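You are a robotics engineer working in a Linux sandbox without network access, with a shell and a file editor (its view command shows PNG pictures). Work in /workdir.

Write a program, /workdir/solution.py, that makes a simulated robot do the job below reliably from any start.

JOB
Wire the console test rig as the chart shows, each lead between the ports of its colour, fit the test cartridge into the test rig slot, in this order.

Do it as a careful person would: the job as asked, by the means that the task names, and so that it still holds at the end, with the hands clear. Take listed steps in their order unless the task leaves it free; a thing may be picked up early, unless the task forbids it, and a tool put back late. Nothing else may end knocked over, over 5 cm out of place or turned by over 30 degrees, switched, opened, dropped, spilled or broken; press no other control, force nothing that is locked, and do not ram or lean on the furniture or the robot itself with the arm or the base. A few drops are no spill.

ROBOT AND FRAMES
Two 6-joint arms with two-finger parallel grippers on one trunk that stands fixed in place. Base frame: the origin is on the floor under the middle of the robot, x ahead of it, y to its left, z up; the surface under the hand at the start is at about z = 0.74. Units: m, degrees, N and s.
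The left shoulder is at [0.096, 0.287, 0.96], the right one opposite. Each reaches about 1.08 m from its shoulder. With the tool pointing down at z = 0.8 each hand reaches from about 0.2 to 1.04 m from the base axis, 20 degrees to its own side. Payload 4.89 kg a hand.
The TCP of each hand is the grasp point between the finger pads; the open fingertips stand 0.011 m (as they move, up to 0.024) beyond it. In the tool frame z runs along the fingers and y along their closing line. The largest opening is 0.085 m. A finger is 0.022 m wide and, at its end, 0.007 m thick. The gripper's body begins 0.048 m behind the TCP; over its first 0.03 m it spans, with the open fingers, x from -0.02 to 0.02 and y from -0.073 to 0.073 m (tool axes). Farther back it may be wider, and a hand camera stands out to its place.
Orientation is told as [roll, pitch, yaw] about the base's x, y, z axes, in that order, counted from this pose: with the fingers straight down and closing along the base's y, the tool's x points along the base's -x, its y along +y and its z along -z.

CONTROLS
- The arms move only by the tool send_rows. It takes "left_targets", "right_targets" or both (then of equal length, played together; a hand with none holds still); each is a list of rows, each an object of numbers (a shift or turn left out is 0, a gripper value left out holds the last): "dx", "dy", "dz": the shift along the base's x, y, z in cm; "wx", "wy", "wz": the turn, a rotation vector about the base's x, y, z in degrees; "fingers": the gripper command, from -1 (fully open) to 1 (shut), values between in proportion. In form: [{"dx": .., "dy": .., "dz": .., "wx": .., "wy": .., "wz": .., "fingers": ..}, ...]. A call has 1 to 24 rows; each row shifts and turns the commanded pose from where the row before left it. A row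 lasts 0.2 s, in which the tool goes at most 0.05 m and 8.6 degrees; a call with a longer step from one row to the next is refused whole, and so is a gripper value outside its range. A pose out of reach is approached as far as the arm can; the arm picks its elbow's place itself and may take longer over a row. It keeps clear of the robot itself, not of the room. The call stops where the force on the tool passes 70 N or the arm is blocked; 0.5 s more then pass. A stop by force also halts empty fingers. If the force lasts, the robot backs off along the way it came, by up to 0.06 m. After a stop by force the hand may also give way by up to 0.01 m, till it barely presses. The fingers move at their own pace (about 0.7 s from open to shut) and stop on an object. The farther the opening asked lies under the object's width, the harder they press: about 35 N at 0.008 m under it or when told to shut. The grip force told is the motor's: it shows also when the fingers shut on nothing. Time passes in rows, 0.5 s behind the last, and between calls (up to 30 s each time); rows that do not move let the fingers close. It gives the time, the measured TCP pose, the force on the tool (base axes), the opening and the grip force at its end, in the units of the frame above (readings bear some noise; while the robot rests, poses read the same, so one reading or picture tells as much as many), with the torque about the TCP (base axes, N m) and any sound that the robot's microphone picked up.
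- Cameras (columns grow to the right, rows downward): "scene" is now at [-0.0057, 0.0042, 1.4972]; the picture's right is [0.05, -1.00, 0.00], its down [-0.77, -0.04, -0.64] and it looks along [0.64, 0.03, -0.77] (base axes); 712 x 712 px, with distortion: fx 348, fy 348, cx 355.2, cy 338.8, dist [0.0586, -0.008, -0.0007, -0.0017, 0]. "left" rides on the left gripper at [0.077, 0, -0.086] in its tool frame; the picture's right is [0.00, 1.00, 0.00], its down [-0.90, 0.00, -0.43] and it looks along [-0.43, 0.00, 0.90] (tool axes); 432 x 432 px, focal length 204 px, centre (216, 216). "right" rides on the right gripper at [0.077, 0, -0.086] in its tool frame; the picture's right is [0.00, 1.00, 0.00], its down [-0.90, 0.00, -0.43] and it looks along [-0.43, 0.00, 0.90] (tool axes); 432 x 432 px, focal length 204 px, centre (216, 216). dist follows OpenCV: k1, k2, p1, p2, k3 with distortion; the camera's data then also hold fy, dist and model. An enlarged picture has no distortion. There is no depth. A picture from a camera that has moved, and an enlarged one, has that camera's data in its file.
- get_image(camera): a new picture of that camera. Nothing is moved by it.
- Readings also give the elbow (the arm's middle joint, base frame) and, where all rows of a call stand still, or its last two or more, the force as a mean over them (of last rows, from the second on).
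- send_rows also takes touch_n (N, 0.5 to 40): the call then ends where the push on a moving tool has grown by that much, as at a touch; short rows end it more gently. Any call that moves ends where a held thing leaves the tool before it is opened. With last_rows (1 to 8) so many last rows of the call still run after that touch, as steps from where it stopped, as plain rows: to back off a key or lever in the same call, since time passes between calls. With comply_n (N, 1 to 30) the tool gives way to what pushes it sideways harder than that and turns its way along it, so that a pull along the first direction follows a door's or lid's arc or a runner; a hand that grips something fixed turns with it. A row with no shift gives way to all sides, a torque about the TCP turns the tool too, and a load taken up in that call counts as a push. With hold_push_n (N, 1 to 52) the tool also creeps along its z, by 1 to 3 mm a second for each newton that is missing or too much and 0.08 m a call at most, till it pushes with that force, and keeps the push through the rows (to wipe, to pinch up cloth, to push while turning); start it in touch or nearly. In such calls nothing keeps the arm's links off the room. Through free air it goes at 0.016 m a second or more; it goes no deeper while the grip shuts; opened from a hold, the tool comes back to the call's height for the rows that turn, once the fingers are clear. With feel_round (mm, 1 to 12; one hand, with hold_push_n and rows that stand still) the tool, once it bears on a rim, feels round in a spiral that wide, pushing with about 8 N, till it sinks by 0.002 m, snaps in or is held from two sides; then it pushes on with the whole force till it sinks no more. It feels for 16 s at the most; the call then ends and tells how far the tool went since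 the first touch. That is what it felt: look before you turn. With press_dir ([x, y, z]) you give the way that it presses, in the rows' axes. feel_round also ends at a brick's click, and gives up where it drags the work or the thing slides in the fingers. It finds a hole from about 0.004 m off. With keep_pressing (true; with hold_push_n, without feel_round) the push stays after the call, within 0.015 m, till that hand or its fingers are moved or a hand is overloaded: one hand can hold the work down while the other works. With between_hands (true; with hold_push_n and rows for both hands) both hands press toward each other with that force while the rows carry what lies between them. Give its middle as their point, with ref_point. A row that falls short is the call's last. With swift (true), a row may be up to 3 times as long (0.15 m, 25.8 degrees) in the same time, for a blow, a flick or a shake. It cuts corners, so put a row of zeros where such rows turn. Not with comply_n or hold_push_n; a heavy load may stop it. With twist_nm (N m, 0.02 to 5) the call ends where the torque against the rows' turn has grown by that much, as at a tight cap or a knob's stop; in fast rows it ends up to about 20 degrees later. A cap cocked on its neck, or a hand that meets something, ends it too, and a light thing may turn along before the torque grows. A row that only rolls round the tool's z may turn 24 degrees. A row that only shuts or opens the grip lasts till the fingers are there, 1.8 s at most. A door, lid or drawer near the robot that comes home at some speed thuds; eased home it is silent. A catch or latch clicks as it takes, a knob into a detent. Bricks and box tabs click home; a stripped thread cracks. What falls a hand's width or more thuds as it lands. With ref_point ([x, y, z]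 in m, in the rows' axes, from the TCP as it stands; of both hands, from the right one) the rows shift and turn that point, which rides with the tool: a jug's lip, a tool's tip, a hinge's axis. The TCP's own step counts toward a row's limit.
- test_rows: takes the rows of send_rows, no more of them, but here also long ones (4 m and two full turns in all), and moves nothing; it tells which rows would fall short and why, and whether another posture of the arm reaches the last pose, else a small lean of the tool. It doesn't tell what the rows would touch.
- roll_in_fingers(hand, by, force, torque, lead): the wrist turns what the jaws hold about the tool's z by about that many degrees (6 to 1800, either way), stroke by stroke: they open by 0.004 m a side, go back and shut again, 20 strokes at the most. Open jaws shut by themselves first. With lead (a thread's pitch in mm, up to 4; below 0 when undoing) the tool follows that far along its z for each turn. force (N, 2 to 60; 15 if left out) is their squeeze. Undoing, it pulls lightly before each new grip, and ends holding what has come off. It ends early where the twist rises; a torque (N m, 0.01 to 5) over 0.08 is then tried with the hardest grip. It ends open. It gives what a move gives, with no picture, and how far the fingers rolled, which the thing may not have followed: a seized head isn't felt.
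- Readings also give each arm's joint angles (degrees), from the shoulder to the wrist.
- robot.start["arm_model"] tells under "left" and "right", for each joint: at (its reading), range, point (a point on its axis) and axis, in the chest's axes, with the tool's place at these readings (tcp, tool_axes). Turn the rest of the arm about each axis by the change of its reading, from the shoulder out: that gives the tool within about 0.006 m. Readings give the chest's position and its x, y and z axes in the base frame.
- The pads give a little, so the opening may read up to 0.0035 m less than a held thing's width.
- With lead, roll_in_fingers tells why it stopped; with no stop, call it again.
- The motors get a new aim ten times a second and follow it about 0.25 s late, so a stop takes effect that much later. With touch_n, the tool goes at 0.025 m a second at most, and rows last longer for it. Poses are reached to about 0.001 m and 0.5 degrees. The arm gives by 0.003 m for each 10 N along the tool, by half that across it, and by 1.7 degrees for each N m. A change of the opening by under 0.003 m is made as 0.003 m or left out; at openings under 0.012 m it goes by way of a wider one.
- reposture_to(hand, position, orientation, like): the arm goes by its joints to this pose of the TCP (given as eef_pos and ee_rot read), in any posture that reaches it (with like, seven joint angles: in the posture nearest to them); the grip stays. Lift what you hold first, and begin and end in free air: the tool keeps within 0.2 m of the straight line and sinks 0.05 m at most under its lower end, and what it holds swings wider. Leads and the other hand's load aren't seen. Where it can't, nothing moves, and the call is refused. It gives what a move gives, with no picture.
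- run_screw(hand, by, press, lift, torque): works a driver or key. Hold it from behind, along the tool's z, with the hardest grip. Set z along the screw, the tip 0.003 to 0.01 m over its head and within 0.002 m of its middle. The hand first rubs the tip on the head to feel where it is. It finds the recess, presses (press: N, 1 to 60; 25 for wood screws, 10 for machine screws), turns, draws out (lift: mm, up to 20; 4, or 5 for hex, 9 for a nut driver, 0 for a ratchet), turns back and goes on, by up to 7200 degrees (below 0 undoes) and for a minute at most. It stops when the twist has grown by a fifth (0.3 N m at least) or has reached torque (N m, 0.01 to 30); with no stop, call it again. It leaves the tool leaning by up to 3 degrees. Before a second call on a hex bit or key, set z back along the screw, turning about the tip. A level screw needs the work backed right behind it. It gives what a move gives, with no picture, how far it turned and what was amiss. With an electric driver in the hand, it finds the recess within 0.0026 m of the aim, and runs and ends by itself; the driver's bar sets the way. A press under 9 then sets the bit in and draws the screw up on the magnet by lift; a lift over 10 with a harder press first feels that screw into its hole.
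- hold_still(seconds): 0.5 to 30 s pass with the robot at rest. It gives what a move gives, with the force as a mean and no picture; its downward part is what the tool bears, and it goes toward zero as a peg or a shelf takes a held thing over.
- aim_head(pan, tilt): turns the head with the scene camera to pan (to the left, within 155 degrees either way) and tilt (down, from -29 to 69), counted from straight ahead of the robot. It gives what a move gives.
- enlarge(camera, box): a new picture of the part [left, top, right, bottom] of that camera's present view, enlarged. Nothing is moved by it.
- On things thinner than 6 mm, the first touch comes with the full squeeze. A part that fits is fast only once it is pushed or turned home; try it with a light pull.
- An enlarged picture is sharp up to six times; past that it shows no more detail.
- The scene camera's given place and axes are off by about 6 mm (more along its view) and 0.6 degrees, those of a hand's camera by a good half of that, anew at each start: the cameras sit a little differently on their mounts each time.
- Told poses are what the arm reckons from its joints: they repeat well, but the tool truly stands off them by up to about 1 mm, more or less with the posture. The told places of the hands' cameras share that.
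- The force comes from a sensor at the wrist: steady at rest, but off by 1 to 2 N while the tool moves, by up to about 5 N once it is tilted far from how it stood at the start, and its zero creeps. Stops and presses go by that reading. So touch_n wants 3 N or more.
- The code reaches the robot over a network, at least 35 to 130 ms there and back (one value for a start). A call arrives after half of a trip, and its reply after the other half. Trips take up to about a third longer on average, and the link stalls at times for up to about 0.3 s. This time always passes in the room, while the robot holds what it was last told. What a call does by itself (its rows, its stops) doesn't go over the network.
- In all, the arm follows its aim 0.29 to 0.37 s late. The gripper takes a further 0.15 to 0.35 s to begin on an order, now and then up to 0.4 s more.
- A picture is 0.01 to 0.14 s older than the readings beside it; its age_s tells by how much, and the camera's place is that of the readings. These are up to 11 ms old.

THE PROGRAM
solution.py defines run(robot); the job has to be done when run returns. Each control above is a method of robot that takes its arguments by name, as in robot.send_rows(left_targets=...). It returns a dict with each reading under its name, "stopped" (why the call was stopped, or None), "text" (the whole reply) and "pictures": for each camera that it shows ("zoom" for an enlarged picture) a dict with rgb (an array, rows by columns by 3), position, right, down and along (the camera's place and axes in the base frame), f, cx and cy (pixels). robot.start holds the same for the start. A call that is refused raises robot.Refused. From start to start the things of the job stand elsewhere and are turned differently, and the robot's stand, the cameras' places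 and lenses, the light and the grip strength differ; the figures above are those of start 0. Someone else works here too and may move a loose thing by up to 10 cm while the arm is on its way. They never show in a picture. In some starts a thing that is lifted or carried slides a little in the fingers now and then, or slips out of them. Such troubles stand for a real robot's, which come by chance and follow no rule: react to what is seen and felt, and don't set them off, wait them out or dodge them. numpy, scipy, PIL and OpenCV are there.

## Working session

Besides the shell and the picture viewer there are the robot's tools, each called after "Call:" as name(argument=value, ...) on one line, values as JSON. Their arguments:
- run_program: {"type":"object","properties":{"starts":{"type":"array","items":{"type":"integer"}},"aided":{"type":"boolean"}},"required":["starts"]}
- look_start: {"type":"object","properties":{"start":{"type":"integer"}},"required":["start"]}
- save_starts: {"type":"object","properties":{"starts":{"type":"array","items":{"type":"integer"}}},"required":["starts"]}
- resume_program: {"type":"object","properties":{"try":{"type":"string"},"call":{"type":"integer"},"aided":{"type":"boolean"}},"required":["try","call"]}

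Start 0 reads:
time_s: 0.0
left_eef_pos: [0.4706, 0.3914, 1.1263]
left_ee_rot: [0.2, 0.0, -0.1]
left_force: [0.0, 0.0, 0.0]
left_ft_torque: [0.0, 0.0, 0.0]
left_gripper_width: 0.0853
left_grip_force: 0.2
left_joint angles: [-14.9, -14.0, 0.0, 104.6, 90.7, 90.2, -14.9]
left_elbow: [-0.037, 0.3871, 1.3721]
right_eef_pos: [0.55, -0.1055, 1.1052]
right_ee_rot: [0.0, 0.0, 0.0]
right_force: [0.0, 0.0, 0.0]
right_ft_torque: [0.0, 0.0, 0.0]
right_gripper_width: 0.0853
right_grip_force: 0.0
right_joint angles: [19.4, 10.3, 0.0, 84.3, 94.5, 90.0, 19.4]
right_elbow: [0.1289, -0.3879, 1.3782]
chest position: [0.0, -0.0, 0.96]
chest axes: [[1.0, 0.0, 0.0], [0.0, 1.0, 0.0], [0.0, 0.0, 1.0]]
head pan, tilt: [3.0, 50.3]
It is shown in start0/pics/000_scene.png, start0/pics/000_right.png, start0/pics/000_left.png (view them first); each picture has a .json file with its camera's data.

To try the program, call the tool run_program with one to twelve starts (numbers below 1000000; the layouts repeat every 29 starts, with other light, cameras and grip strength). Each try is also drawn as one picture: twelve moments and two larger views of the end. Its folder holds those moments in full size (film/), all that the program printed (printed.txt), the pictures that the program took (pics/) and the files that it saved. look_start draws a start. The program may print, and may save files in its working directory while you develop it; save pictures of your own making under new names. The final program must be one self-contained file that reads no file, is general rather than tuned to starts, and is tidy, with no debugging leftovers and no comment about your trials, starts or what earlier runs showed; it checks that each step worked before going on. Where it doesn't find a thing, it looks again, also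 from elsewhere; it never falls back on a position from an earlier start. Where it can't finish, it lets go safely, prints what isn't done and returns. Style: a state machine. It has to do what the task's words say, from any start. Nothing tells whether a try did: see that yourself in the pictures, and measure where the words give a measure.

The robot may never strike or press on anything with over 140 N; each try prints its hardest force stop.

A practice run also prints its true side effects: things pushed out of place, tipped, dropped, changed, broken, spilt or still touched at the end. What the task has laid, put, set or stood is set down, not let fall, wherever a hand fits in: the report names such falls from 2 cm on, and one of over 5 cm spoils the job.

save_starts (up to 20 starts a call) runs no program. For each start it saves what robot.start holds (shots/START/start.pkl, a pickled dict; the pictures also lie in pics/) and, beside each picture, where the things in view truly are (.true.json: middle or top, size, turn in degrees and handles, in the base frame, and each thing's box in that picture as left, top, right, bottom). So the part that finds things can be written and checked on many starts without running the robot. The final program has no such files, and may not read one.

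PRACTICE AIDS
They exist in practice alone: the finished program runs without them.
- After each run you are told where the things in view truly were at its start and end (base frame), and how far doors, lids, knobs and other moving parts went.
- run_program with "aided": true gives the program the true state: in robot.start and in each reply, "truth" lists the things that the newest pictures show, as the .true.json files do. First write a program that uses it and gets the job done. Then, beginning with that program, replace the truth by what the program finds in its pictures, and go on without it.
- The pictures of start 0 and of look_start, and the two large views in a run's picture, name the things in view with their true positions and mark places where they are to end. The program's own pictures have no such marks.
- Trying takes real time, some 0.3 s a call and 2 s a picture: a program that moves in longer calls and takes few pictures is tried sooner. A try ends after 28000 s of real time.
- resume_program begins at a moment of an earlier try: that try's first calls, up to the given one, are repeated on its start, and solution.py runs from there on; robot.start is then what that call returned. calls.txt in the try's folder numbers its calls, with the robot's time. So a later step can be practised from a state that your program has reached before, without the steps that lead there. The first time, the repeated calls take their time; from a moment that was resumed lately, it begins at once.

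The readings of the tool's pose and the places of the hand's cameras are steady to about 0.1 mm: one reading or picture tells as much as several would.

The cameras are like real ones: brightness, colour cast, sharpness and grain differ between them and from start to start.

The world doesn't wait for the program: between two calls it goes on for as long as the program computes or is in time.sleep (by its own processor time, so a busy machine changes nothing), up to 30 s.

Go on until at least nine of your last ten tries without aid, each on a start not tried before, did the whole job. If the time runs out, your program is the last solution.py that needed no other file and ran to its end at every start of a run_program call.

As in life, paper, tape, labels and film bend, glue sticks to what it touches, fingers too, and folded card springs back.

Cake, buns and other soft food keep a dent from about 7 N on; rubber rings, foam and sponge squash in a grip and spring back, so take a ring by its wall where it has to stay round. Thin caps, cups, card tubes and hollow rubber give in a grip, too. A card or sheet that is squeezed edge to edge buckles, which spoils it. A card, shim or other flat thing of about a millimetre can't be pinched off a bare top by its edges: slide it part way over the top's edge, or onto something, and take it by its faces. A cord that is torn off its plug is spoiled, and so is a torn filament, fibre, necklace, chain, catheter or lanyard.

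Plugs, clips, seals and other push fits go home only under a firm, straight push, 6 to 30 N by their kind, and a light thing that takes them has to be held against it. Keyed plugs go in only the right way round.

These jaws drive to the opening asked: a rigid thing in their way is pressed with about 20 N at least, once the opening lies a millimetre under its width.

```bash
cd /workdir; ls -laR . | head -50; cat start0/pics/*.json; nproc; free -g; python3 -V
```

```text
.:
total 16
drwxr-xr-x  4 agent agent 4096 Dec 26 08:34 .
drwxr-xr-x 22 root  root  4096 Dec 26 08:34 ..
drwxr-xr-x  2 agent agent 4096 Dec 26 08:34 pics
drwxr-xr-x  3 agent agent 4096 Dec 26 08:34 start0

./pics:
total 8
drwxr-xr-x 2 agent agent 4096 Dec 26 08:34 .
drwxr-xr-x 4 agent agent 4096 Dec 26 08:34 ..

./start0:
total 12
drwxr-xr-x 3 agent agent 4096 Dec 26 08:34 .
drwxr-xr-x 4 agent agent 4096 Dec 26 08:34 ..
drwxr-xr-x 2 agent agent 4096 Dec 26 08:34 pics

./start0/pics:
total 1056
drwxr-xr-x 2 agent agent   4096 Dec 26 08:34 .
drwxr-xr-x 3 agent agent   4096 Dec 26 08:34 ..
-rw-r--r-- 1 agent agent    195 Jan  1  1970 000_left.json
-rw-r--r-- 1 agent agent 244743 Jan  1  1970 000_left.png
-rw-r--r-- 1 agent agent    193 Jan  1  1970 000_right.json
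-rw-r--r-- 1 agent agent 244783 Jan  1  1970 000_right.png
-rw-r--r-- 1 agent agent    277 Jan  1  1970 000_scene.json
-rw-r--r-- 1 agent agent 568897 Jan  1  1970 000_scene.png
{"position": [0.3944, 0.3906, 1.2123], "right": [0.0019, 1.0, 0.0024], "down": [0.9031, -0.0027, 0.4294], "along": [0.4294, 0.0014, -0.9031], "f": 203.9, "cx": 216.0, "cy": 216.0, "age_s": 0.051}{"position": [0.4738, -0.1058, 1.1916], "right": [0.0015, 1.0, -0.0008], "down": [0.9028, -0.001, 0.43], "along": [0.43, -0.0013, -0.9028], "f": 203.9, "cx": 216.0, "cy": 216.0, "age_s": 0.052}{"position": [-0.0057, 0.0042, 1.4972], "right": [0.0517, -0.9987, 0.0], "down": [-0.7687, -0.0398, -0.6383], "along": [0.6375, 0.033, -0.7698], "f": 348.0, "cx": 355.2, "cy": 338.8, "fy": 348.0, "dist": [0.0586, -0.008, -0.0007, -0.0017, 0], "model": "radial", "age_s": 0.041}2
               total        used        free      shared  buff/cache   available
Mem:               3           0           3           0           0           3
Swap:              0           0           0
Python 3.13.15
```

View /workdir/start0/pics/000_scene.png

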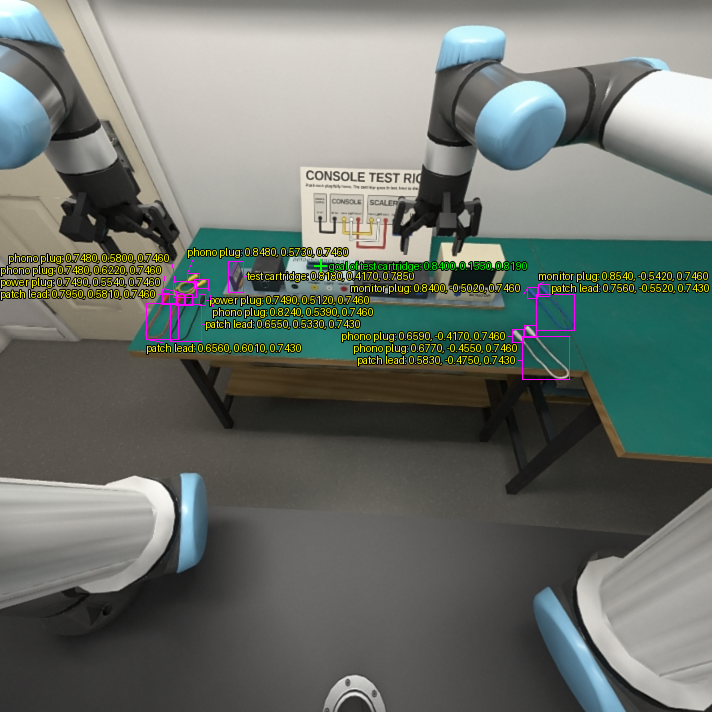

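View /workdir/start0/pics/000_right.png

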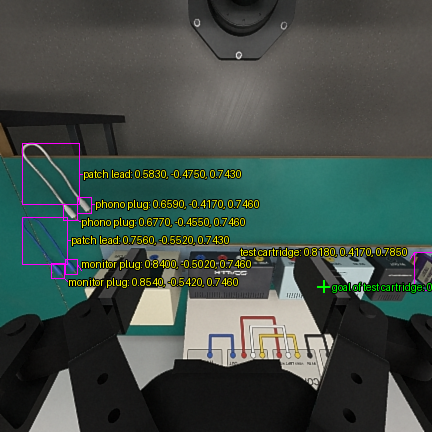

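View /workdir/start0/pics/000_left.png

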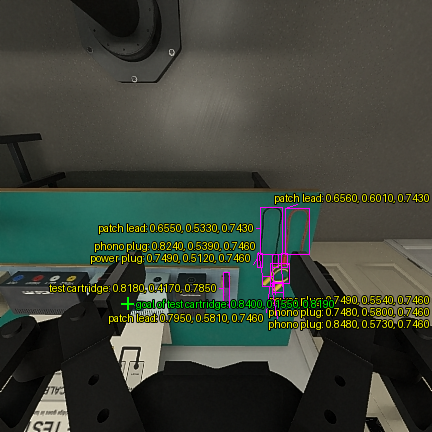

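Call:
save_starts(starts=[0,1,2,3,4,5,6,7,8,9,10,11,12,13,14])

```text
shots/0: start.pkl, pics/000_scene.true.json, pics/000_right.true.json, pics/000_left.true.json
shots/1: start.pkl, pics/000_scene.true.json, pics/000_right.true.json, pics/000_left.true.json
shots/2: start.pkl, pics/000_scene.true.json, pics/000_right.true.json, pics/000_left.true.json
shots/3: start.pkl, pics/000_scene.true.json, pics/000_right.true.json, pics/000_left.true.json
shots/4: start.pkl, pics/000_scene.true.json, pics/000_right.true.json, pics/000_left.true.json
shots/5: start.pkl, pics/000_scene.true.json, pics/000_right.true.json, pics/000_left.true.json
shots/6: start.pkl, pics/000_scene.true.json, pics/000_right.true.json, pics/000_left.true.json
shots/7: start.pkl, pics/000_scene.true.json, pics/000_right.true.json, pics/000_left.true.json
shots/8: start.pkl, pics/000_scene.true.json, pics/000_right.true.json, pics/000_left.true.json
shots/9: start.pkl, pics/000_scene.true.json, pics/000_right.true.json, pics/000_left.true.json
shots/10: start.pkl, pics/000_scene.true.json, pics/000_right.true.json, pics/000_left.true.json
shots/11: start.pkl, pics/000_scene.true.json, pics/000_right.true.json, pics/000_left.true.json
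shots/12: start.pkl, pics/000_scene.true.json, pics/000_right.true.json, pics/000_left.true.json
shots/13: start.pkl, pics/000_scene.true.json, pics/000_right.true.json, pics/000_left.true.json
shots/14: start.pkl, pics/000_scene.true.json, pics/000_right.true.json, pics/000_left.true.json
```

Call:
look_start(start=1)

```text
time_s: 0.0
left_eef_pos: [0.5242, 0.3627, 1.0494]
left_ee_rot: [0.0, 0.0, 0.0]
left_force: [0.0, 0.0, 0.0]
left_ft_torque: [0.0, 0.0, 0.0]
left_gripper_width: 0.0853
left_grip_force: 0.1
left_joint angles: [-9.6, -4.4, 0.0, 108.1, 103.6, 90.0, -9.6]
left_elbow: [0.0289, 0.4081, 1.3838]
right_eef_pos: [0.557, -0.067, 1.0685]
right_ee_rot: [0.0, 0.0, 0.0]
right_force: [0.0, 0.0, 0.0]
right_ft_torque: [0.0, 0.0, 0.0]
right_gripper_width: 0.0853
right_grip_force: 0.1
right_joint angles: [22.7, 14.6, 0.0, 84.3, 98.9, 90.0, 22.7]
right_elbow: [0.1561, -0.3721, 1.371]
chest position: [-0.0, -0.0001, 0.9601]
chest axes: [[1.0, 0.0, 0.0], [0.0, 1.0, 0.0], [0.0, 0.0, 1.0]]
head pan, tilt: [-3.2, 53.3]
pictures: runs/002_start1/pics/000_scene.png, runs/002_start1/pics/000_right.png, runs/002_start1/pics/000_left.png
```

Call:
save_starts(starts=[15,16,17,18,19,20,21,22,23,24,25,26,27,28])

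```text
shots/15: start.pkl, pics/000_scene.true.json, pics/000_right.true.json, pics/000_left.true.json
shots/16: start.pkl, pics/000_scene.true.json, pics/000_right.true.json, pics/000_left.true.json
shots/17: start.pkl, pics/000_scene.true.json, pics/000_right.true.json, pics/000_left.true.json
shots/18: start.pkl, pics/000_scene.true.json, pics/000_right.true.json, pics/000_left.true.json
shots/19: start.pkl, pics/000_scene.true.json, pics/000_right.true.json, pics/000_left.true.json
shots/20: start.pkl, pics/000_scene.true.json, pics/000_right.true.json, pics/000_left.true.json
shots/21: start.pkl, pics/000_scene.true.json, pics/000_right.true.json, pics/000_left.true.json
shots/22: start.pkl, pics/000_scene.true.json, pics/000_right.true.json, pics/000_left.true.json
shots/23: start.pkl, pics/000_scene.true.json, pics/000_right.true.json, pics/000_left.true.json
shots/24: start.pkl, pics/000_scene.true.json, pics/000_right.true.json, pics/000_left.true.json
shots/25: start.pkl, pics/000_scene.true.json, pics/000_right.true.json, pics/000_left.true.json
shots/26: start.pkl, pics/000_scene.true.json, pics/000_right.true.json, pics/000_left.true.json
shots/27: start.pkl, pics/000_scene.true.json, pics/000_right.true.json, pics/000_left.true.json
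shots/28: start.pkl, pics/000_scene.true.json, pics/000_right.true.json, pics/000_left.true.json
```

```bash
cd /workdir; cat shots/0/pics/000_scene.true.json; ls shots/0/pics; python3 -c "
import pickle
d=pickle.load(open('shots/0/start.pkl','rb'))
for k,v in d.items():
    if k=='pictures':
        for c,p in v.items(): print(c,{a:(b if a!='rgb' else b.shape) for a,b in p.items()})
    else: print(k,repr(v))
"; pip list 2>/dev/null
```

```text
{"time_s": 0.0, "things": [{"name": "patch lead", "centre": [0.655, 0.533, 0.743], "corners": [[0.598, 0.549, 0.742], [0.596, 0.516, 0.742], [0.727, 0.512, 0.746], [0.727, 0.554, 0.746]], "top_z": 0.746, "box": [170, 304, 201, 341]}, {"name": "power plug", "centre": [0.749, 0.554, 0.746], "size": [0.012, 0.012, 0.046], "yaw": -90.0, "tilt": 90, "foot_top_z": [0.74, 0.752], "box": [185, 294, 192, 305]}, {"name": "power plug", "centre": [0.749, 0.512, 0.746], "size": [0.012, 0.012, 0.046], "yaw": -90.0, "tilt": 90, "foot_top_z": [0.74, 0.752], "box": [199, 294, 205, 305]}, {"name": "patch lead", "centre": [0.656, 0.601, 0.743], "corners": [[0.603, 0.618, 0.742], [0.602, 0.583, 0.742], [0.727, 0.58, 0.746], [0.727, 0.622, 0.746]], "top_z": 0.746, "box": [146, 303, 178, 339]}, {"name": "phono plug", "centre": [0.748, 0.622, 0.746], "size": [0.012, 0.012, 0.045], "yaw": -90.0, "tilt": 90, "foot_top_z": [0.74, 0.752], "box": [162, 293, 169, 304]}, {"name": "phono plug", "centre": [0.748, 0.58, 0.746], "size": [0.012, 0.012, 0.045], "yaw": -90.0, "tilt": 90, "foot_top_z": [0.74, 0.752], "box": [176, 294, 184, 305]}, {"name": "patch lead", "centre": [0.795, 0.581, 0.746], "corners": [[0.766, 0.58, 0.742], [0.805, 0.549, 0.75], [0.831, 0.586, 0.746], [0.781, 0.611, 0.742]], "top_z": 0.754, "box": [173, 281, 196, 297]}, {"name": "phono plug",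 "centre": [0.848, 0.573, 0.746], "size": [0.012, 0.012, 0.045], "yaw": -125.0, "tilt": 90, "foot_top_z": [0.74, 0.752], "box": [187, 273, 199, 282]}, {"name": "phono plug", "centre": [0.824, 0.539, 0.746], "size": [0.012, 0.012, 0.045], "yaw": -125.0, "tilt": 90, "foot_top_z": [0.74, 0.753], "box": [194, 279, 208, 288]}, {"name": "patch lead", "centre": [0.583, -0.475, 0.743], "corners": [[0.525, -0.485, 0.742], [0.537, -0.515, 0.742], [0.657, -0.464, 0.746], [0.64, -0.426, 0.746]], "top_z": 0.746, "box": [522, 336, 569, 379]}, {"name": "phono plug", "centre": [0.659, -0.417, 0.746], "size": [0.012, 0.012, 0.045], "yaw": -65.0, "tilt": 90, "foot_top_z": [0.74, 0.752], "box": [512, 329, 523, 342]}, {"name": "phono plug", "centre": [0.677, -0.455, 0.746], "size": [0.012, 0.012, 0.045], "yaw": -65.0, "tilt": 90, "foot_top_z": [0.74, 0.753], "box": [524, 325, 536, 337]}, {"name": "patch lead", "centre": [0.756, -0.552, 0.743], "corners": [[0.698, -0.55, 0.742], [0.707, -0.584, 0.742], [0.831, -0.55, 0.746], [0.818, -0.51, 0.746]], "top_z": 0.746, "box": [536, 294, 574, 330]}, {"name": "monitor plug", "centre": [0.84, -0.502, 0.746], "size": [0.012, 0.012, 0.05], "yaw": -72.0, "tilt": 90, "foot_top_z": [0.74, 0.752], "box": [527, 287, 537, 298]}, {"name": "monitor plug", "centre": [0.854, -0.542, 0.746], "size": [0.012, 0.012, 0.05], "yaw": -72.0, "tilt": 90, "foot_top_z": [0.74, 0.752], "box": [538, 284, 549, 296]}, {"name": "test cartridge", "centre": [0.818, 0.417, 0.785], "size": [0.07, 0.012, 0.062], "yaw": -1.0, "tilt": 0, "foot_top_z": [0.754, 0.816], "box": [228, 261, 243, 292]}]}000_left.json
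000_left.png
000_left.true.json
000_right.json
000_right.png
000_right.true.json
000_scene.json
000_scene.png
000_scene.true.json
stopped None
text 'time_s: 0.0\nleft_eef_pos: [0.4706, 0.3914, 1.1263]\nleft_ee_rot: [0.2, 0.0, -0.1]\nleft_force: [0.0, 0.0, 0.0]\nleft_ft_torque: [0.0, 0.0, 0.0]\nleft_gripper_width: 0.0853\nleft_grip_force: 0.2\nleft_joint angles: [-14.9, -14.0, 0.0, 104.6, 90.7, 90.2, -14.9]\nleft_elbow: [-0.037, 0.3871, 1.3721]\nright_eef_pos: [0.55, -0.1055, 1.1052]\nright_ee_rot: [0.0, 0.0, 0.0]\nright_force: [0.0, 0.0, 0.0]\nright_ft_torque: [0.0, 0.0, 0.0]\nright_gripper_width: 0.0853\nright_grip_force: 0.0\nright_joint angles: [19.4, 10.3, 0.0, 84.3, 94.5, 90.0, 19.4]\nright_elbow: [0.1289, -0.3879, 1.3782]\nchest position: [0.0, -0.0, 0.96]\nchest axes: [[1.0, 0.0, 0.0], [0.0, 1.0, 0.0], [0.0, 0.0, 1.0]]\nhead pan, tilt: [3.0, 50.3]'
time_s 0.0
left_eef_pos [0.4706, 0.3914, 1.1263]
left_ee_rot [0.2, 0.0, -0.1]
left_force [0.0, 0.0, 0.0]
left_ft_torque [0.0, 0.0, 0.0]
left_gripper_width 0.0853
left_grip_force 0.2
left_joint angles [-14.9, -14.0, 0.0, 104.6, 90.7, 90.2, -14.9]
left_elbow [-0.037, 0.3871, 1.3721]
right_eef_pos [0.55, -0.1055, 1.1052]
right_ee_rot [0.0, 0.0, 0.0]
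right_force [0.0, 0.0, 0.0]
right_ft_torque [0.0, 0.0, 0.0]
right_gripper_width 0.0853
right_grip_force 0.0
right_joint angles [19.4, 10.3, 0.0, 84.3, 94.5, 90.0, 19.4]
right_elbow [0.1289, -0.3879, 1.3782]
chest position [0.0, -0.0, 0.96]
chest axes [[1.0, 0.0, 0.0], [0.0, 1.0, 0.0], [0.0, 0.0, 1.0]]
head pan, tilt [3.0, 50.3]
scene {'position': array([-0.0057,  0.0042,  1.4972]), 'right': array([ 0.0517, -0.9987,  0.    ]), 'down': array([-0.7687, -0.0398, -0.6383]), 'along': array([ 0.6375,  0.033 , -0.7698]), 'f': 348.0, 'cx': 355.2, 'cy': 338.8, 'fy': 348.0, 'dist': array([ 0.0586, -0.008 , -0.0007, -0.0017,  0.    ]), 'model': 'radial', 'age_s': 0.041, 'rgb': (712, 712, 3)}
right {'position': array([ 0.4738, -0.1058,  1.1916]), 'right': array([ 1.5e-03,  1.0e+00, -8.0e-04]), 'down': array([ 0.9028, -0.001 ,  0.43  ]), 'along': array([ 0.43  , -0.0013, -0.9028]), 'f': 203.9, 'cx': 216.0, 'cy': 216.0, 'age_s': 0.052, 'rgb': (432, 432, 3)}
left {'position': array([0.3944, 0.3906, 1.2123]), 'right': array([0.0019, 1.    , 0.0024]), 'down': array([ 0.9031, -0.0027,  0.4294]), 'along': array([ 0.4294,  0.0014, -0.9031]), 'f': 203.9, 'cx': 216.0, 'cy': 216.0, 'age_s': 0.051, 'rgb': (432, 432, 3)}
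arm_model {'left': {'at': [-14.87, -13.97, 0.0, 104.58, 90.65, 90.18, -14.92], 'range': [[-170.0, 170.0], [-95.0, 112.0], [0.0, 0.0], [2.0, 164.0], [-66.0, 273.0], [-170.0, 170.0], [-175.0, 175.0]], 'point': [[0.06, 0.42, 0.0], [0.0954, 0.2866, 0.0], [0.0954, 0.2866, 0.0], [-0.0373, 0.3869, 0.4124], [0.3415, 0.4875, 0.4083], [0.3741, 0.3647, 0.4083], [0.4707, 0.3907, 0.3083]], 'axis': [[0.0, 0.0, -1.0], [-0.2566, 0.9665, 0.0], [0.0, 0.0, 0.0], [-0.2566, 0.9665, 0.0], [0.2566, -0.9665, 0.0], [0.9665, 0.2566, 0.0007], [0.0001, -0.0032, 1.0]], 'slides': [False, False, False, False, False, False, False], 'tcp': [0.4707, 0.3912, 0.1663], 'tool_axes': [[-1.0, 0.0009, 0.0001], [0.0009, 1.0, 0.0032], [-0.0001, 0.0032, -1.0]]}, 'right': {'at': [19.39, 10.26, 0.0, 84.26, 94.55, 89.99, 19.41], 'range': [[-170.0, 170.0], [-95.0, 112.0], [0.0, 0.0], [2.0, 164.0], [-66.0, 273.0], [-170.0, 170.0], [-175.0, 175.0]], 'point': [[0.06, -0.42, 0.0], [0.0142, -0.2898, 0.0], [0.0142, -0.2898, 0.0], [0.1291, -0.3883, 0.4182], [0.4977, -0.2585, 0.3873], [0.4556, -0.1387, 0.3873], [0.5499, -0.1055, 0.2873]], 'axis': [[0.0, 0.0, 1.0], [-0.332, 0.9433, 0.0], [0.0, 0.0, 0.0], [-0.332, 0.9433, 0.0], [0.332, -0.9433, 0.0], [-0.9433, -0.332, -0.0004], [0.0003, 0.0002, -1.0]], 'slides': [False, False, False, False, False, False, False], 'tcp': [0.55, -0.1055, 0.1453], 'tool_axes': [[-1.0, 0.0004, -0.0003], [0.0004, 1.0, 0.0002], [0.0003, 0.0002, -1.0]]}}
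```

View /workdir/runs/002_start1/pics/000_scene.png

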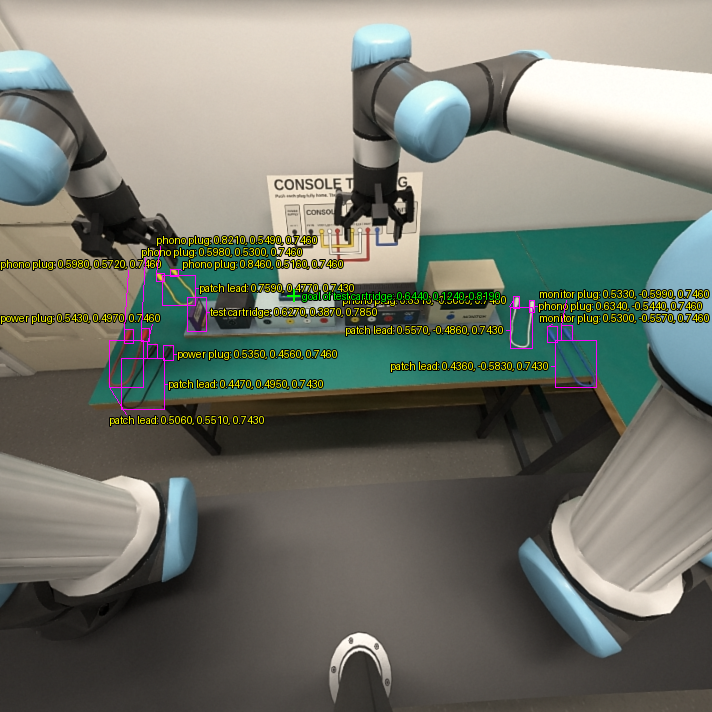

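```bash
cd /workdir; mkdir -p tmp; cat > tmp/mont.py <<'E'
import pickle, numpy as np, cv2, json
ims=[]
for s in range(29):
    d=pickle.load(open(f'shots/{s}/start.pkl','rb'))
    im=d['pictures']['scene']['rgb'][130:430,40:680].copy()
    cv2.putText(im,str(s),(5,25),0,1,(255,255,0),2)
    ims.append(im)
ims.append(ims[0]*0)
for k in range(3):
    sub=ims[k*10:(k+1)*10]
    m=np.vstack([np.hstack(sub[i*2:i*2+2]) for i in range(5)])
    cv2.imwrite(f'tmp/m{k}.png',m[...,::-1])
for s in range(29):
    T={}
    for c in ['scene','left','right']:
        for t in json.load(open(f'shots/{s}/pics/000_{c}.true.json'))['things']:
            T[(t['name'],tuple(t['centre']))]=t
    print(s, ' | '.join(f"{t['name'][:3]} {t['centre'][0]:.2f},{t['centre'][1]:.2f},{t['centre'][2]:.3f} {t.get('yaw')}" for t in T.values() if t['name']!='patch lead'))
E
python3 tmp/mont.py
```

```text
0 pow 0.75,0.55,0.746 -90.0 | pow 0.75,0.51,0.746 -90.0 | pho 0.75,0.62,0.746 -90.0 | pho 0.75,0.58,0.746 -90.0 | pho 0.85,0.57,0.746 -125.0 | pho 0.82,0.54,0.746 -125.0 | pho 0.66,-0.42,0.746 -65.0 | pho 0.68,-0.46,0.746 -65.0 | mon 0.84,-0.50,0.746 -72.0 | mon 0.85,-0.54,0.746 -72.0 | tes 0.82,0.42,0.785 -1.0
1 pow 0.54,0.50,0.746 -101.0 | pow 0.54,0.46,0.746 -101.0 | pho 0.60,0.57,0.746 -90.0 | pho 0.60,0.53,0.746 -90.0 | pho 0.82,0.55,0.746 -54.0 | pho 0.85,0.52,0.746 -54.0 | pho 0.65,-0.51,0.746 -114.0 | pho 0.63,-0.54,0.746 -114.0 | mon 0.53,-0.56,0.746 -86.0 | mon 0.53,-0.60,0.746 -86.0 | tes 0.63,0.39,0.785 -2.0
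2 pow 0.69,0.54,0.746 -85.0 | pow 0.69,0.50,0.746 -85.0 | pho 0.70,0.63,0.746 -88.0 | pho 0.70,0.59,0.746 -88.0 | pho 0.99,0.52,0.746 -103.0 | pho 0.98,0.47,0.746 -103.0 | pho 0.64,-0.44,0.746 -88.0 | pho 0.65,-0.48,0.746 -88.0 | mon 0.81,-0.44,0.746 -118.0 | mon 0.79,-0.48,0.746 -118.0 | tes 0.73,0.43,0.785 0.0
3 pow 0.53,0.44,0.746 -104.0 | pow 0.52,0.40,0.746 -104.0 | pho 0.59,0.53,0.746 -92.0 | pho 0.59,0.48,0.746 -92.0 | pho 0.79,0.34,0.746 -79.0 | pho 0.80,0.30,0.746 -79.0 | pho 0.57,-0.52,0.746 -83.0 | pho 0.58,-0.57,0.746 -83.0 | mon 0.70,-0.55,0.746 -64.0 | mon 0.72,-0.59,0.746 -64.0 | tes 0.64,0.34,0.785 1.0
4 pow 0.76,0.42,0.746 -99.0 | pow 0.76,0.39,0.746 -90.0 | pho 0.76,0.52,0.746 -90.0 | pho 0.76,0.48,0.746 -90.0 | pho 0.86,0.49,0.746 -89.0 | pho 0.86,0.45,0.746 -89.0 | pho 0.67,-0.53,0.746 -67.0 | pho 0.69,-0.57,0.746 -67.0 | mon 0.83,-0.59,0.746 -114.0 | mon 0.81,-0.63,0.746 -114.0 | tes 0.78,0.32,0.785 2.0
5 pow 0.57,0.49,0.746 -58.0 | pow 0.59,0.45,0.746 -58.0 | pho 0.55,0.57,0.746 -90.0 | pho 0.55,0.53,0.746 -90.0 | pho 0.75,0.44,0.746 -71.0 | pho 0.77,0.40,0.746 -71.0 | pho 0.49,-0.48,0.746 -82.0 | pho 0.50,-0.53,0.747 -83.0 | mon 0.64,-0.52,0.746 -92.0 | mon 0.63,-0.56,0.746 -92.0 | tes 0.59,0.36,0.785 0.0
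6 pow 0.56,0.38,0.746 -60.0 | pow 0.58,0.35,0.746 -60.0 | pho 0.50,0.47,0.746 -83.0 | pho 0.51,0.42,0.746 -83.0 | pho 0.87,0.34,0.746 -94.0 | pho 0.87,0.30,0.746 -94.0 | pho 0.63,-0.64,0.746 -71.0 | pho 0.65,-0.68,0.746 -71.0 | mon 0.51,-0.65,0.746 -99.0 | mon 0.50,-0.69,0.746 -99.0 | tes 0.65,0.27,0.785 -3.0
7 pow 0.66,0.44,0.746 -95.0 | pow 0.65,0.40,0.746 -95.0 | pho 0.65,0.52,0.746 -90.0 | pho 0.65,0.48,0.746 -90.0 | pho 0.89,0.49,0.746 -85.0 | pho 0.89,0.45,0.746 -85.0 | pho 0.64,-0.54,0.746 -88.0 | pho 0.64,-0.57,0.746 -90.0 | mon 0.71,-0.57,0.746 -98.0 | mon 0.71,-0.61,0.746 -97.0 | tes 0.71,0.32,0.785 -1.0
8 pow 0.65,0.56,0.746 -85.0 | pow 0.66,0.51,0.746 -85.0 | pho 0.55,0.62,0.746 -100.0 | pho 0.55,0.58,0.746 -100.0 | pho 0.86,0.57,0.746 -71.0 | pho 0.87,0.53,0.746 -70.0 | pho 0.78,-0.49,0.746 -89.0 | pho 0.78,-0.53,0.746 -89.0 | mon 0.71,-0.47,0.746 -94.0 | mon 0.71,-0.51,0.746 -96.0 | tes 0.72,0.42,0.785 -8.0
9 pow 0.61,0.48,0.746 -86.0 | pow 0.61,0.44,0.746 -86.0 | pho 0.54,0.47,0.746 -99.0 | pho 0.53,0.43,0.746 -99.0 | pho 0.87,0.41,0.746 -69.0 | pho 0.89,0.37,0.746 -69.0 | pho 0.62,-0.54,0.746 -96.0 | pho 0.62,-0.58,0.746 -97.0 | mon 0.69,-0.59,0.746 -108.0 | mon 0.67,-0.63,0.746 -107.0 | tes 0.66,0.33,0.785 -6.0
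10 pow 0.69,0.60,0.746 -87.0 | pow 0.70,0.55,0.746 -87.0 | pho 0.55,0.62,0.746 -105.0 | pho 0.53,0.58,0.746 -105.0 | pho 0.84,0.50,0.746 -72.0 | pho 0.85,0.46,0.746 -72.0 | pho 0.58,-0.42,0.746 -93.0 | pho 0.58,-0.46,0.746 -93.0 | mon 0.68,-0.49,0.746 -95.0 | mon 0.67,-0.53,0.746 -95.0 | tes 0.66,0.43,0.785 -4.0
11 pow 0.56,0.62,0.746 -62.0 | pow 0.57,0.56,0.746 -75.0 | pho 0.64,0.63,0.746 -94.0 | pho 0.64,0.59,0.746 -91.0 | pho 0.82,0.46,0.746 -60.0 | pho 0.84,0.42,0.746 -60.0 | pho 0.54,-0.42,0.746 -75.0 | pho 0.55,-0.46,0.746 -80.0 | mon 0.56,-0.51,0.746 -94.0 | mon 0.56,-0.55,0.746 -95.0 | tes 0.67,0.45,0.785 -4.0
12 pow 0.47,0.54,0.746 -63.0 | pow 0.49,0.51,0.746 -63.0 | pho 0.58,0.63,0.746 -86.0 | pho 0.58,0.58,0.746 -86.0 | pho 0.88,0.50,0.746 -71.0 | pho 0.90,0.46,0.746 -71.0 | pho 0.54,-0.41,0.746 -95.0 | pho 0.53,-0.46,0.746 -95.0 | mon 0.69,-0.44,0.746 -96.0 | mon 0.69,-0.48,0.746 -96.0 | tes 0.65,0.44,0.785 1.0
13 pow 0.63,0.50,0.746 -100.0 | pow 0.62,0.46,0.746 -100.0 | pho 0.63,0.58,0.746 -90.0 | pho 0.63,0.54,0.746 -90.0 | pho 0.88,0.51,0.746 -69.0 | pho 0.90,0.47,0.746 -69.0 | pho 0.66,-0.51,0.746 -81.0 | pho 0.66,-0.55,0.746 -81.0 | mon 0.74,-0.51,0.746 -99.0 | mon 0.73,-0.56,0.746 -99.0 | tes 0.69,0.39,0.785 2.0
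14 pow 0.60,0.43,0.746 -68.0 | pow 0.61,0.40,0.746 -68.0 | pho 0.59,0.53,0.746 -94.0 | pho 0.58,0.48,0.746 -94.0 | pho 0.85,0.49,0.746 -111.0 | pho 0.84,0.45,0.746 -111.0 | pho 0.63,-0.54,0.746 -76.0 | pho 0.64,-0.58,0.746 -76.0 | mon 0.73,-0.59,0.746 -105.0 | tes 0.62,0.32,0.785 2.0 | tes 0.65,0.06,0.823 -88.0
15 pow 0.71,0.54,0.746 -108.0 | pow 0.69,0.50,0.746 -108.0 | pho 0.71,0.62,0.746 -93.0 | pho 0.71,0.58,0.746 -93.0 | pho 0.93,0.48,0.746 -93.0 | pho 0.93,0.44,0.746 -93.0 | pho 0.81,-0.46,0.746 -88.0 | pho 0.81,-0.50,0.746 -88.0 | mon 0.60,-0.51,0.746 -83.0 | mon 0.61,-0.55,0.746 -83.0 | tes 0.76,0.43,0.785 1.0
16 pow 0.72,0.50,0.746 -85.0 | pow 0.72,0.46,0.746 -85.0 | pho 0.70,0.57,0.746 -90.0 | pho 0.70,0.53,0.746 -90.0 | pho 0.99,0.39,0.746 -64.0 | pho 1.00,0.35,0.746 -64.0 | pho 0.71,-0.53,0.746 -96.0 | pho 0.70,-0.58,0.746 -96.0 | mon 0.78,-0.56,0.746 -76.0 | mon 0.79,-0.60,0.746 -76.0 | tes 0.75,0.39,0.785 -1.0
17 pow 0.51,0.39,0.746 -66.0 | pow 0.53,0.35,0.746 -66.0 | pho 0.53,0.47,0.746 -90.0 | pho 0.53,0.43,0.746 -90.0 | pho 0.81,0.29,0.746 -94.0 | pho 0.81,0.24,0.746 -94.0 | pho 0.49,-0.59,0.746 -77.0 | pho 0.50,-0.63,0.746 -77.0 | mon 0.65,-0.64,0.746 -54.0 | mon 0.68,-0.67,0.746 -54.0 | tes 0.62,0.28,0.785 0.0
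18 pow 0.69,0.46,0.746 -77.0 | pow 0.70,0.41,0.746 -77.0 | pho 0.77,0.53,0.746 -92.0 | pho 0.77,0.48,0.746 -92.0 | pho 0.97,0.47,0.746 -84.0 | pho 0.97,0.43,0.746 -84.0 | pho 0.80,-0.53,0.746 -62.0 | pho 0.82,-0.56,0.746 -62.0 | mon 0.87,-0.61,0.746 -87.0 | mon 0.88,-0.66,0.746 -87.0 | tes 0.81,0.35,0.785 1.0
19 pow 0.70,0.51,0.746 -87.0 | pow 0.70,0.47,0.746 -87.0 | pho 0.60,0.57,0.746 -99.0 | pho 0.60,0.53,0.746 -98.0 | pho 0.97,0.51,0.746 -86.0 | pho 0.97,0.46,0.746 -86.0 | pho 0.70,-0.49,0.746 -69.0 | pho 0.71,-0.53,0.746 -69.0 | mon 0.81,-0.56,0.746 -92.0 | mon 0.81,-0.61,0.746 -92.0 | tes 0.75,0.38,0.785 -4.0
20 pow 0.69,0.44,0.746 -105.0 | pow 0.69,0.39,0.746 -109.0 | pho 0.68,0.53,0.746 -100.0 | pho 0.66,0.49,0.746 -105.0 | pho 0.90,0.48,0.746 -63.0 | pho 0.92,0.45,0.746 -63.0 | pho 0.78,-0.54,0.746 -91.0 | pho 0.78,-0.58,0.746 -91.0 | mon 0.64,-0.61,0.746 -90.0 | mon 0.64,-0.65,0.746 -90.0 | tes 0.77,0.31,0.785 0.0
21 pow 0.53,0.45,0.746 -83.0 | pow 0.54,0.41,0.746 -83.0 | pho 0.42,0.52,0.746 -88.0 | pho 0.43,0.47,0.746 -88.0 | pho 0.67,0.48,0.746 -80.0 | pho 0.67,0.44,0.746 -80.0 | pho 0.52,-0.53,0.746 -100.0 | pho 0.51,-0.57,0.746 -100.0 | mon 0.63,-0.52,0.746 -101.0 | mon 0.62,-0.56,0.746 -101.0 | tes 0.58,0.33,0.785 1.0
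22 pow 0.52,0.49,0.746 -88.0 | pow 0.52,0.45,0.746 -88.0 | pho 0.65,0.57,0.746 -90.0 | pho 0.65,0.53,0.746 -90.0 | pho 0.97,0.46,0.746 -84.0 | pho 0.97,0.42,0.746 -84.0 | pho 0.64,-0.50,0.746 -92.0 | pho 0.63,-0.54,0.746 -92.0 | mon 0.65,-0.57,0.746 -88.0 | mon 0.65,-0.61,0.746 -88.0 | tes 0.68,0.40,0.785 1.0
23 pow 0.72,0.55,0.746 -95.0 | pow 0.72,0.51,0.746 -95.0 | pho 0.73,0.62,0.746 -86.0 | pho 0.74,0.58,0.746 -86.0 | pho 1.08,0.50,0.746 -117.0 | pho 1.06,0.46,0.746 -117.0 | pho 0.66,-0.43,0.746 -64.0 | pho 0.68,-0.47,0.746 -64.0 | mon 0.76,-0.52,0.746 -88.0 | mon 0.76,-0.56,0.746 -88.0 | tes 0.78,0.41,0.785 3.0
24 pow 0.61,0.40,0.746 -91.0 | pow 0.61,0.36,0.746 -91.0 | pho 0.60,0.47,0.746 -90.0 | pho 0.60,0.43,0.746 -90.0 | pho 0.87,0.36,0.746 -92.0 | pho 0.87,0.32,0.746 -92.0 | pho 0.60,-0.58,0.746 -95.0 | pho 0.59,-0.62,0.746 -95.0 | mon 0.53,-0.56,0.746 -89.0 | mon 0.53,-0.61,0.746 -89.0 | tes 0.66,0.30,0.785 -2.0
25 pow 0.56,0.48,0.746 -75.0 | pow 0.57,0.44,0.746 -75.0 | pho 0.65,0.57,0.746 -94.0 | pho 0.64,0.53,0.746 -94.0 | pho 0.94,0.40,0.746 -120.0 | pho 0.92,0.37,0.746 -120.0 | pho 0.59,-0.48,0.746 -97.0 | pho 0.58,-0.53,0.746 -97.0 | mon 0.72,-0.52,0.746 -87.0 | mon 0.73,-0.56,0.746 -87.0 | tes 0.70,0.37,0.785 -4.0
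26 pow 0.59,0.44,0.746 -101.0 | pow 0.58,0.40,0.746 -104.0 | pho 0.60,0.52,0.746 -92.0 | pho 0.60,0.48,0.746 -95.0 | pho 0.78,0.45,0.746 -108.0 | pho 0.77,0.41,0.746 -108.0 | pho 0.49,-0.51,0.746 -117.0 | pho 0.47,-0.55,0.746 -117.0 | mon 0.68,-0.60,0.746 -90.0 | mon 0.68,-0.65,0.746 -90.0 | tes 0.64,0.33,0.785 1.0
27 pow 0.47,0.39,0.746 -56.0 | pow 0.49,0.35,0.746 -56.0 | pho 0.60,0.47,0.746 -90.0 | pho 0.60,0.43,0.746 -90.0 | pho 0.80,0.31,0.746 -89.0 | pho 0.80,0.27,0.746 -89.0 | pho 0.62,-0.61,0.746 -83.0 | pho 0.63,-0.65,0.746 -83.0 | mon 0.69,-0.60,0.746 -82.0 | mon 0.70,-0.65,0.746 -82.0 | tes 0.64,0.29,0.785 -4.0
28 pow 0.64,0.59,0.746 -118.0 | pow 0.62,0.56,0.746 -122.0 | pho 0.73,0.68,0.746 -88.0 | pho 0.74,0.63,0.746 -88.0 | pho 1.05,0.60,0.746 -84.0 | pho 1.06,0.56,0.746 -83.0 | pho 0.66,-0.37,0.746 -72.0 | pho 0.68,-0.41,0.746 -72.0 | mon 0.86,-0.41,0.746 -83.0 | mon 0.86,-0.45,0.746 -83.0 | tes 0.79,0.50,0.785 -1.0
```

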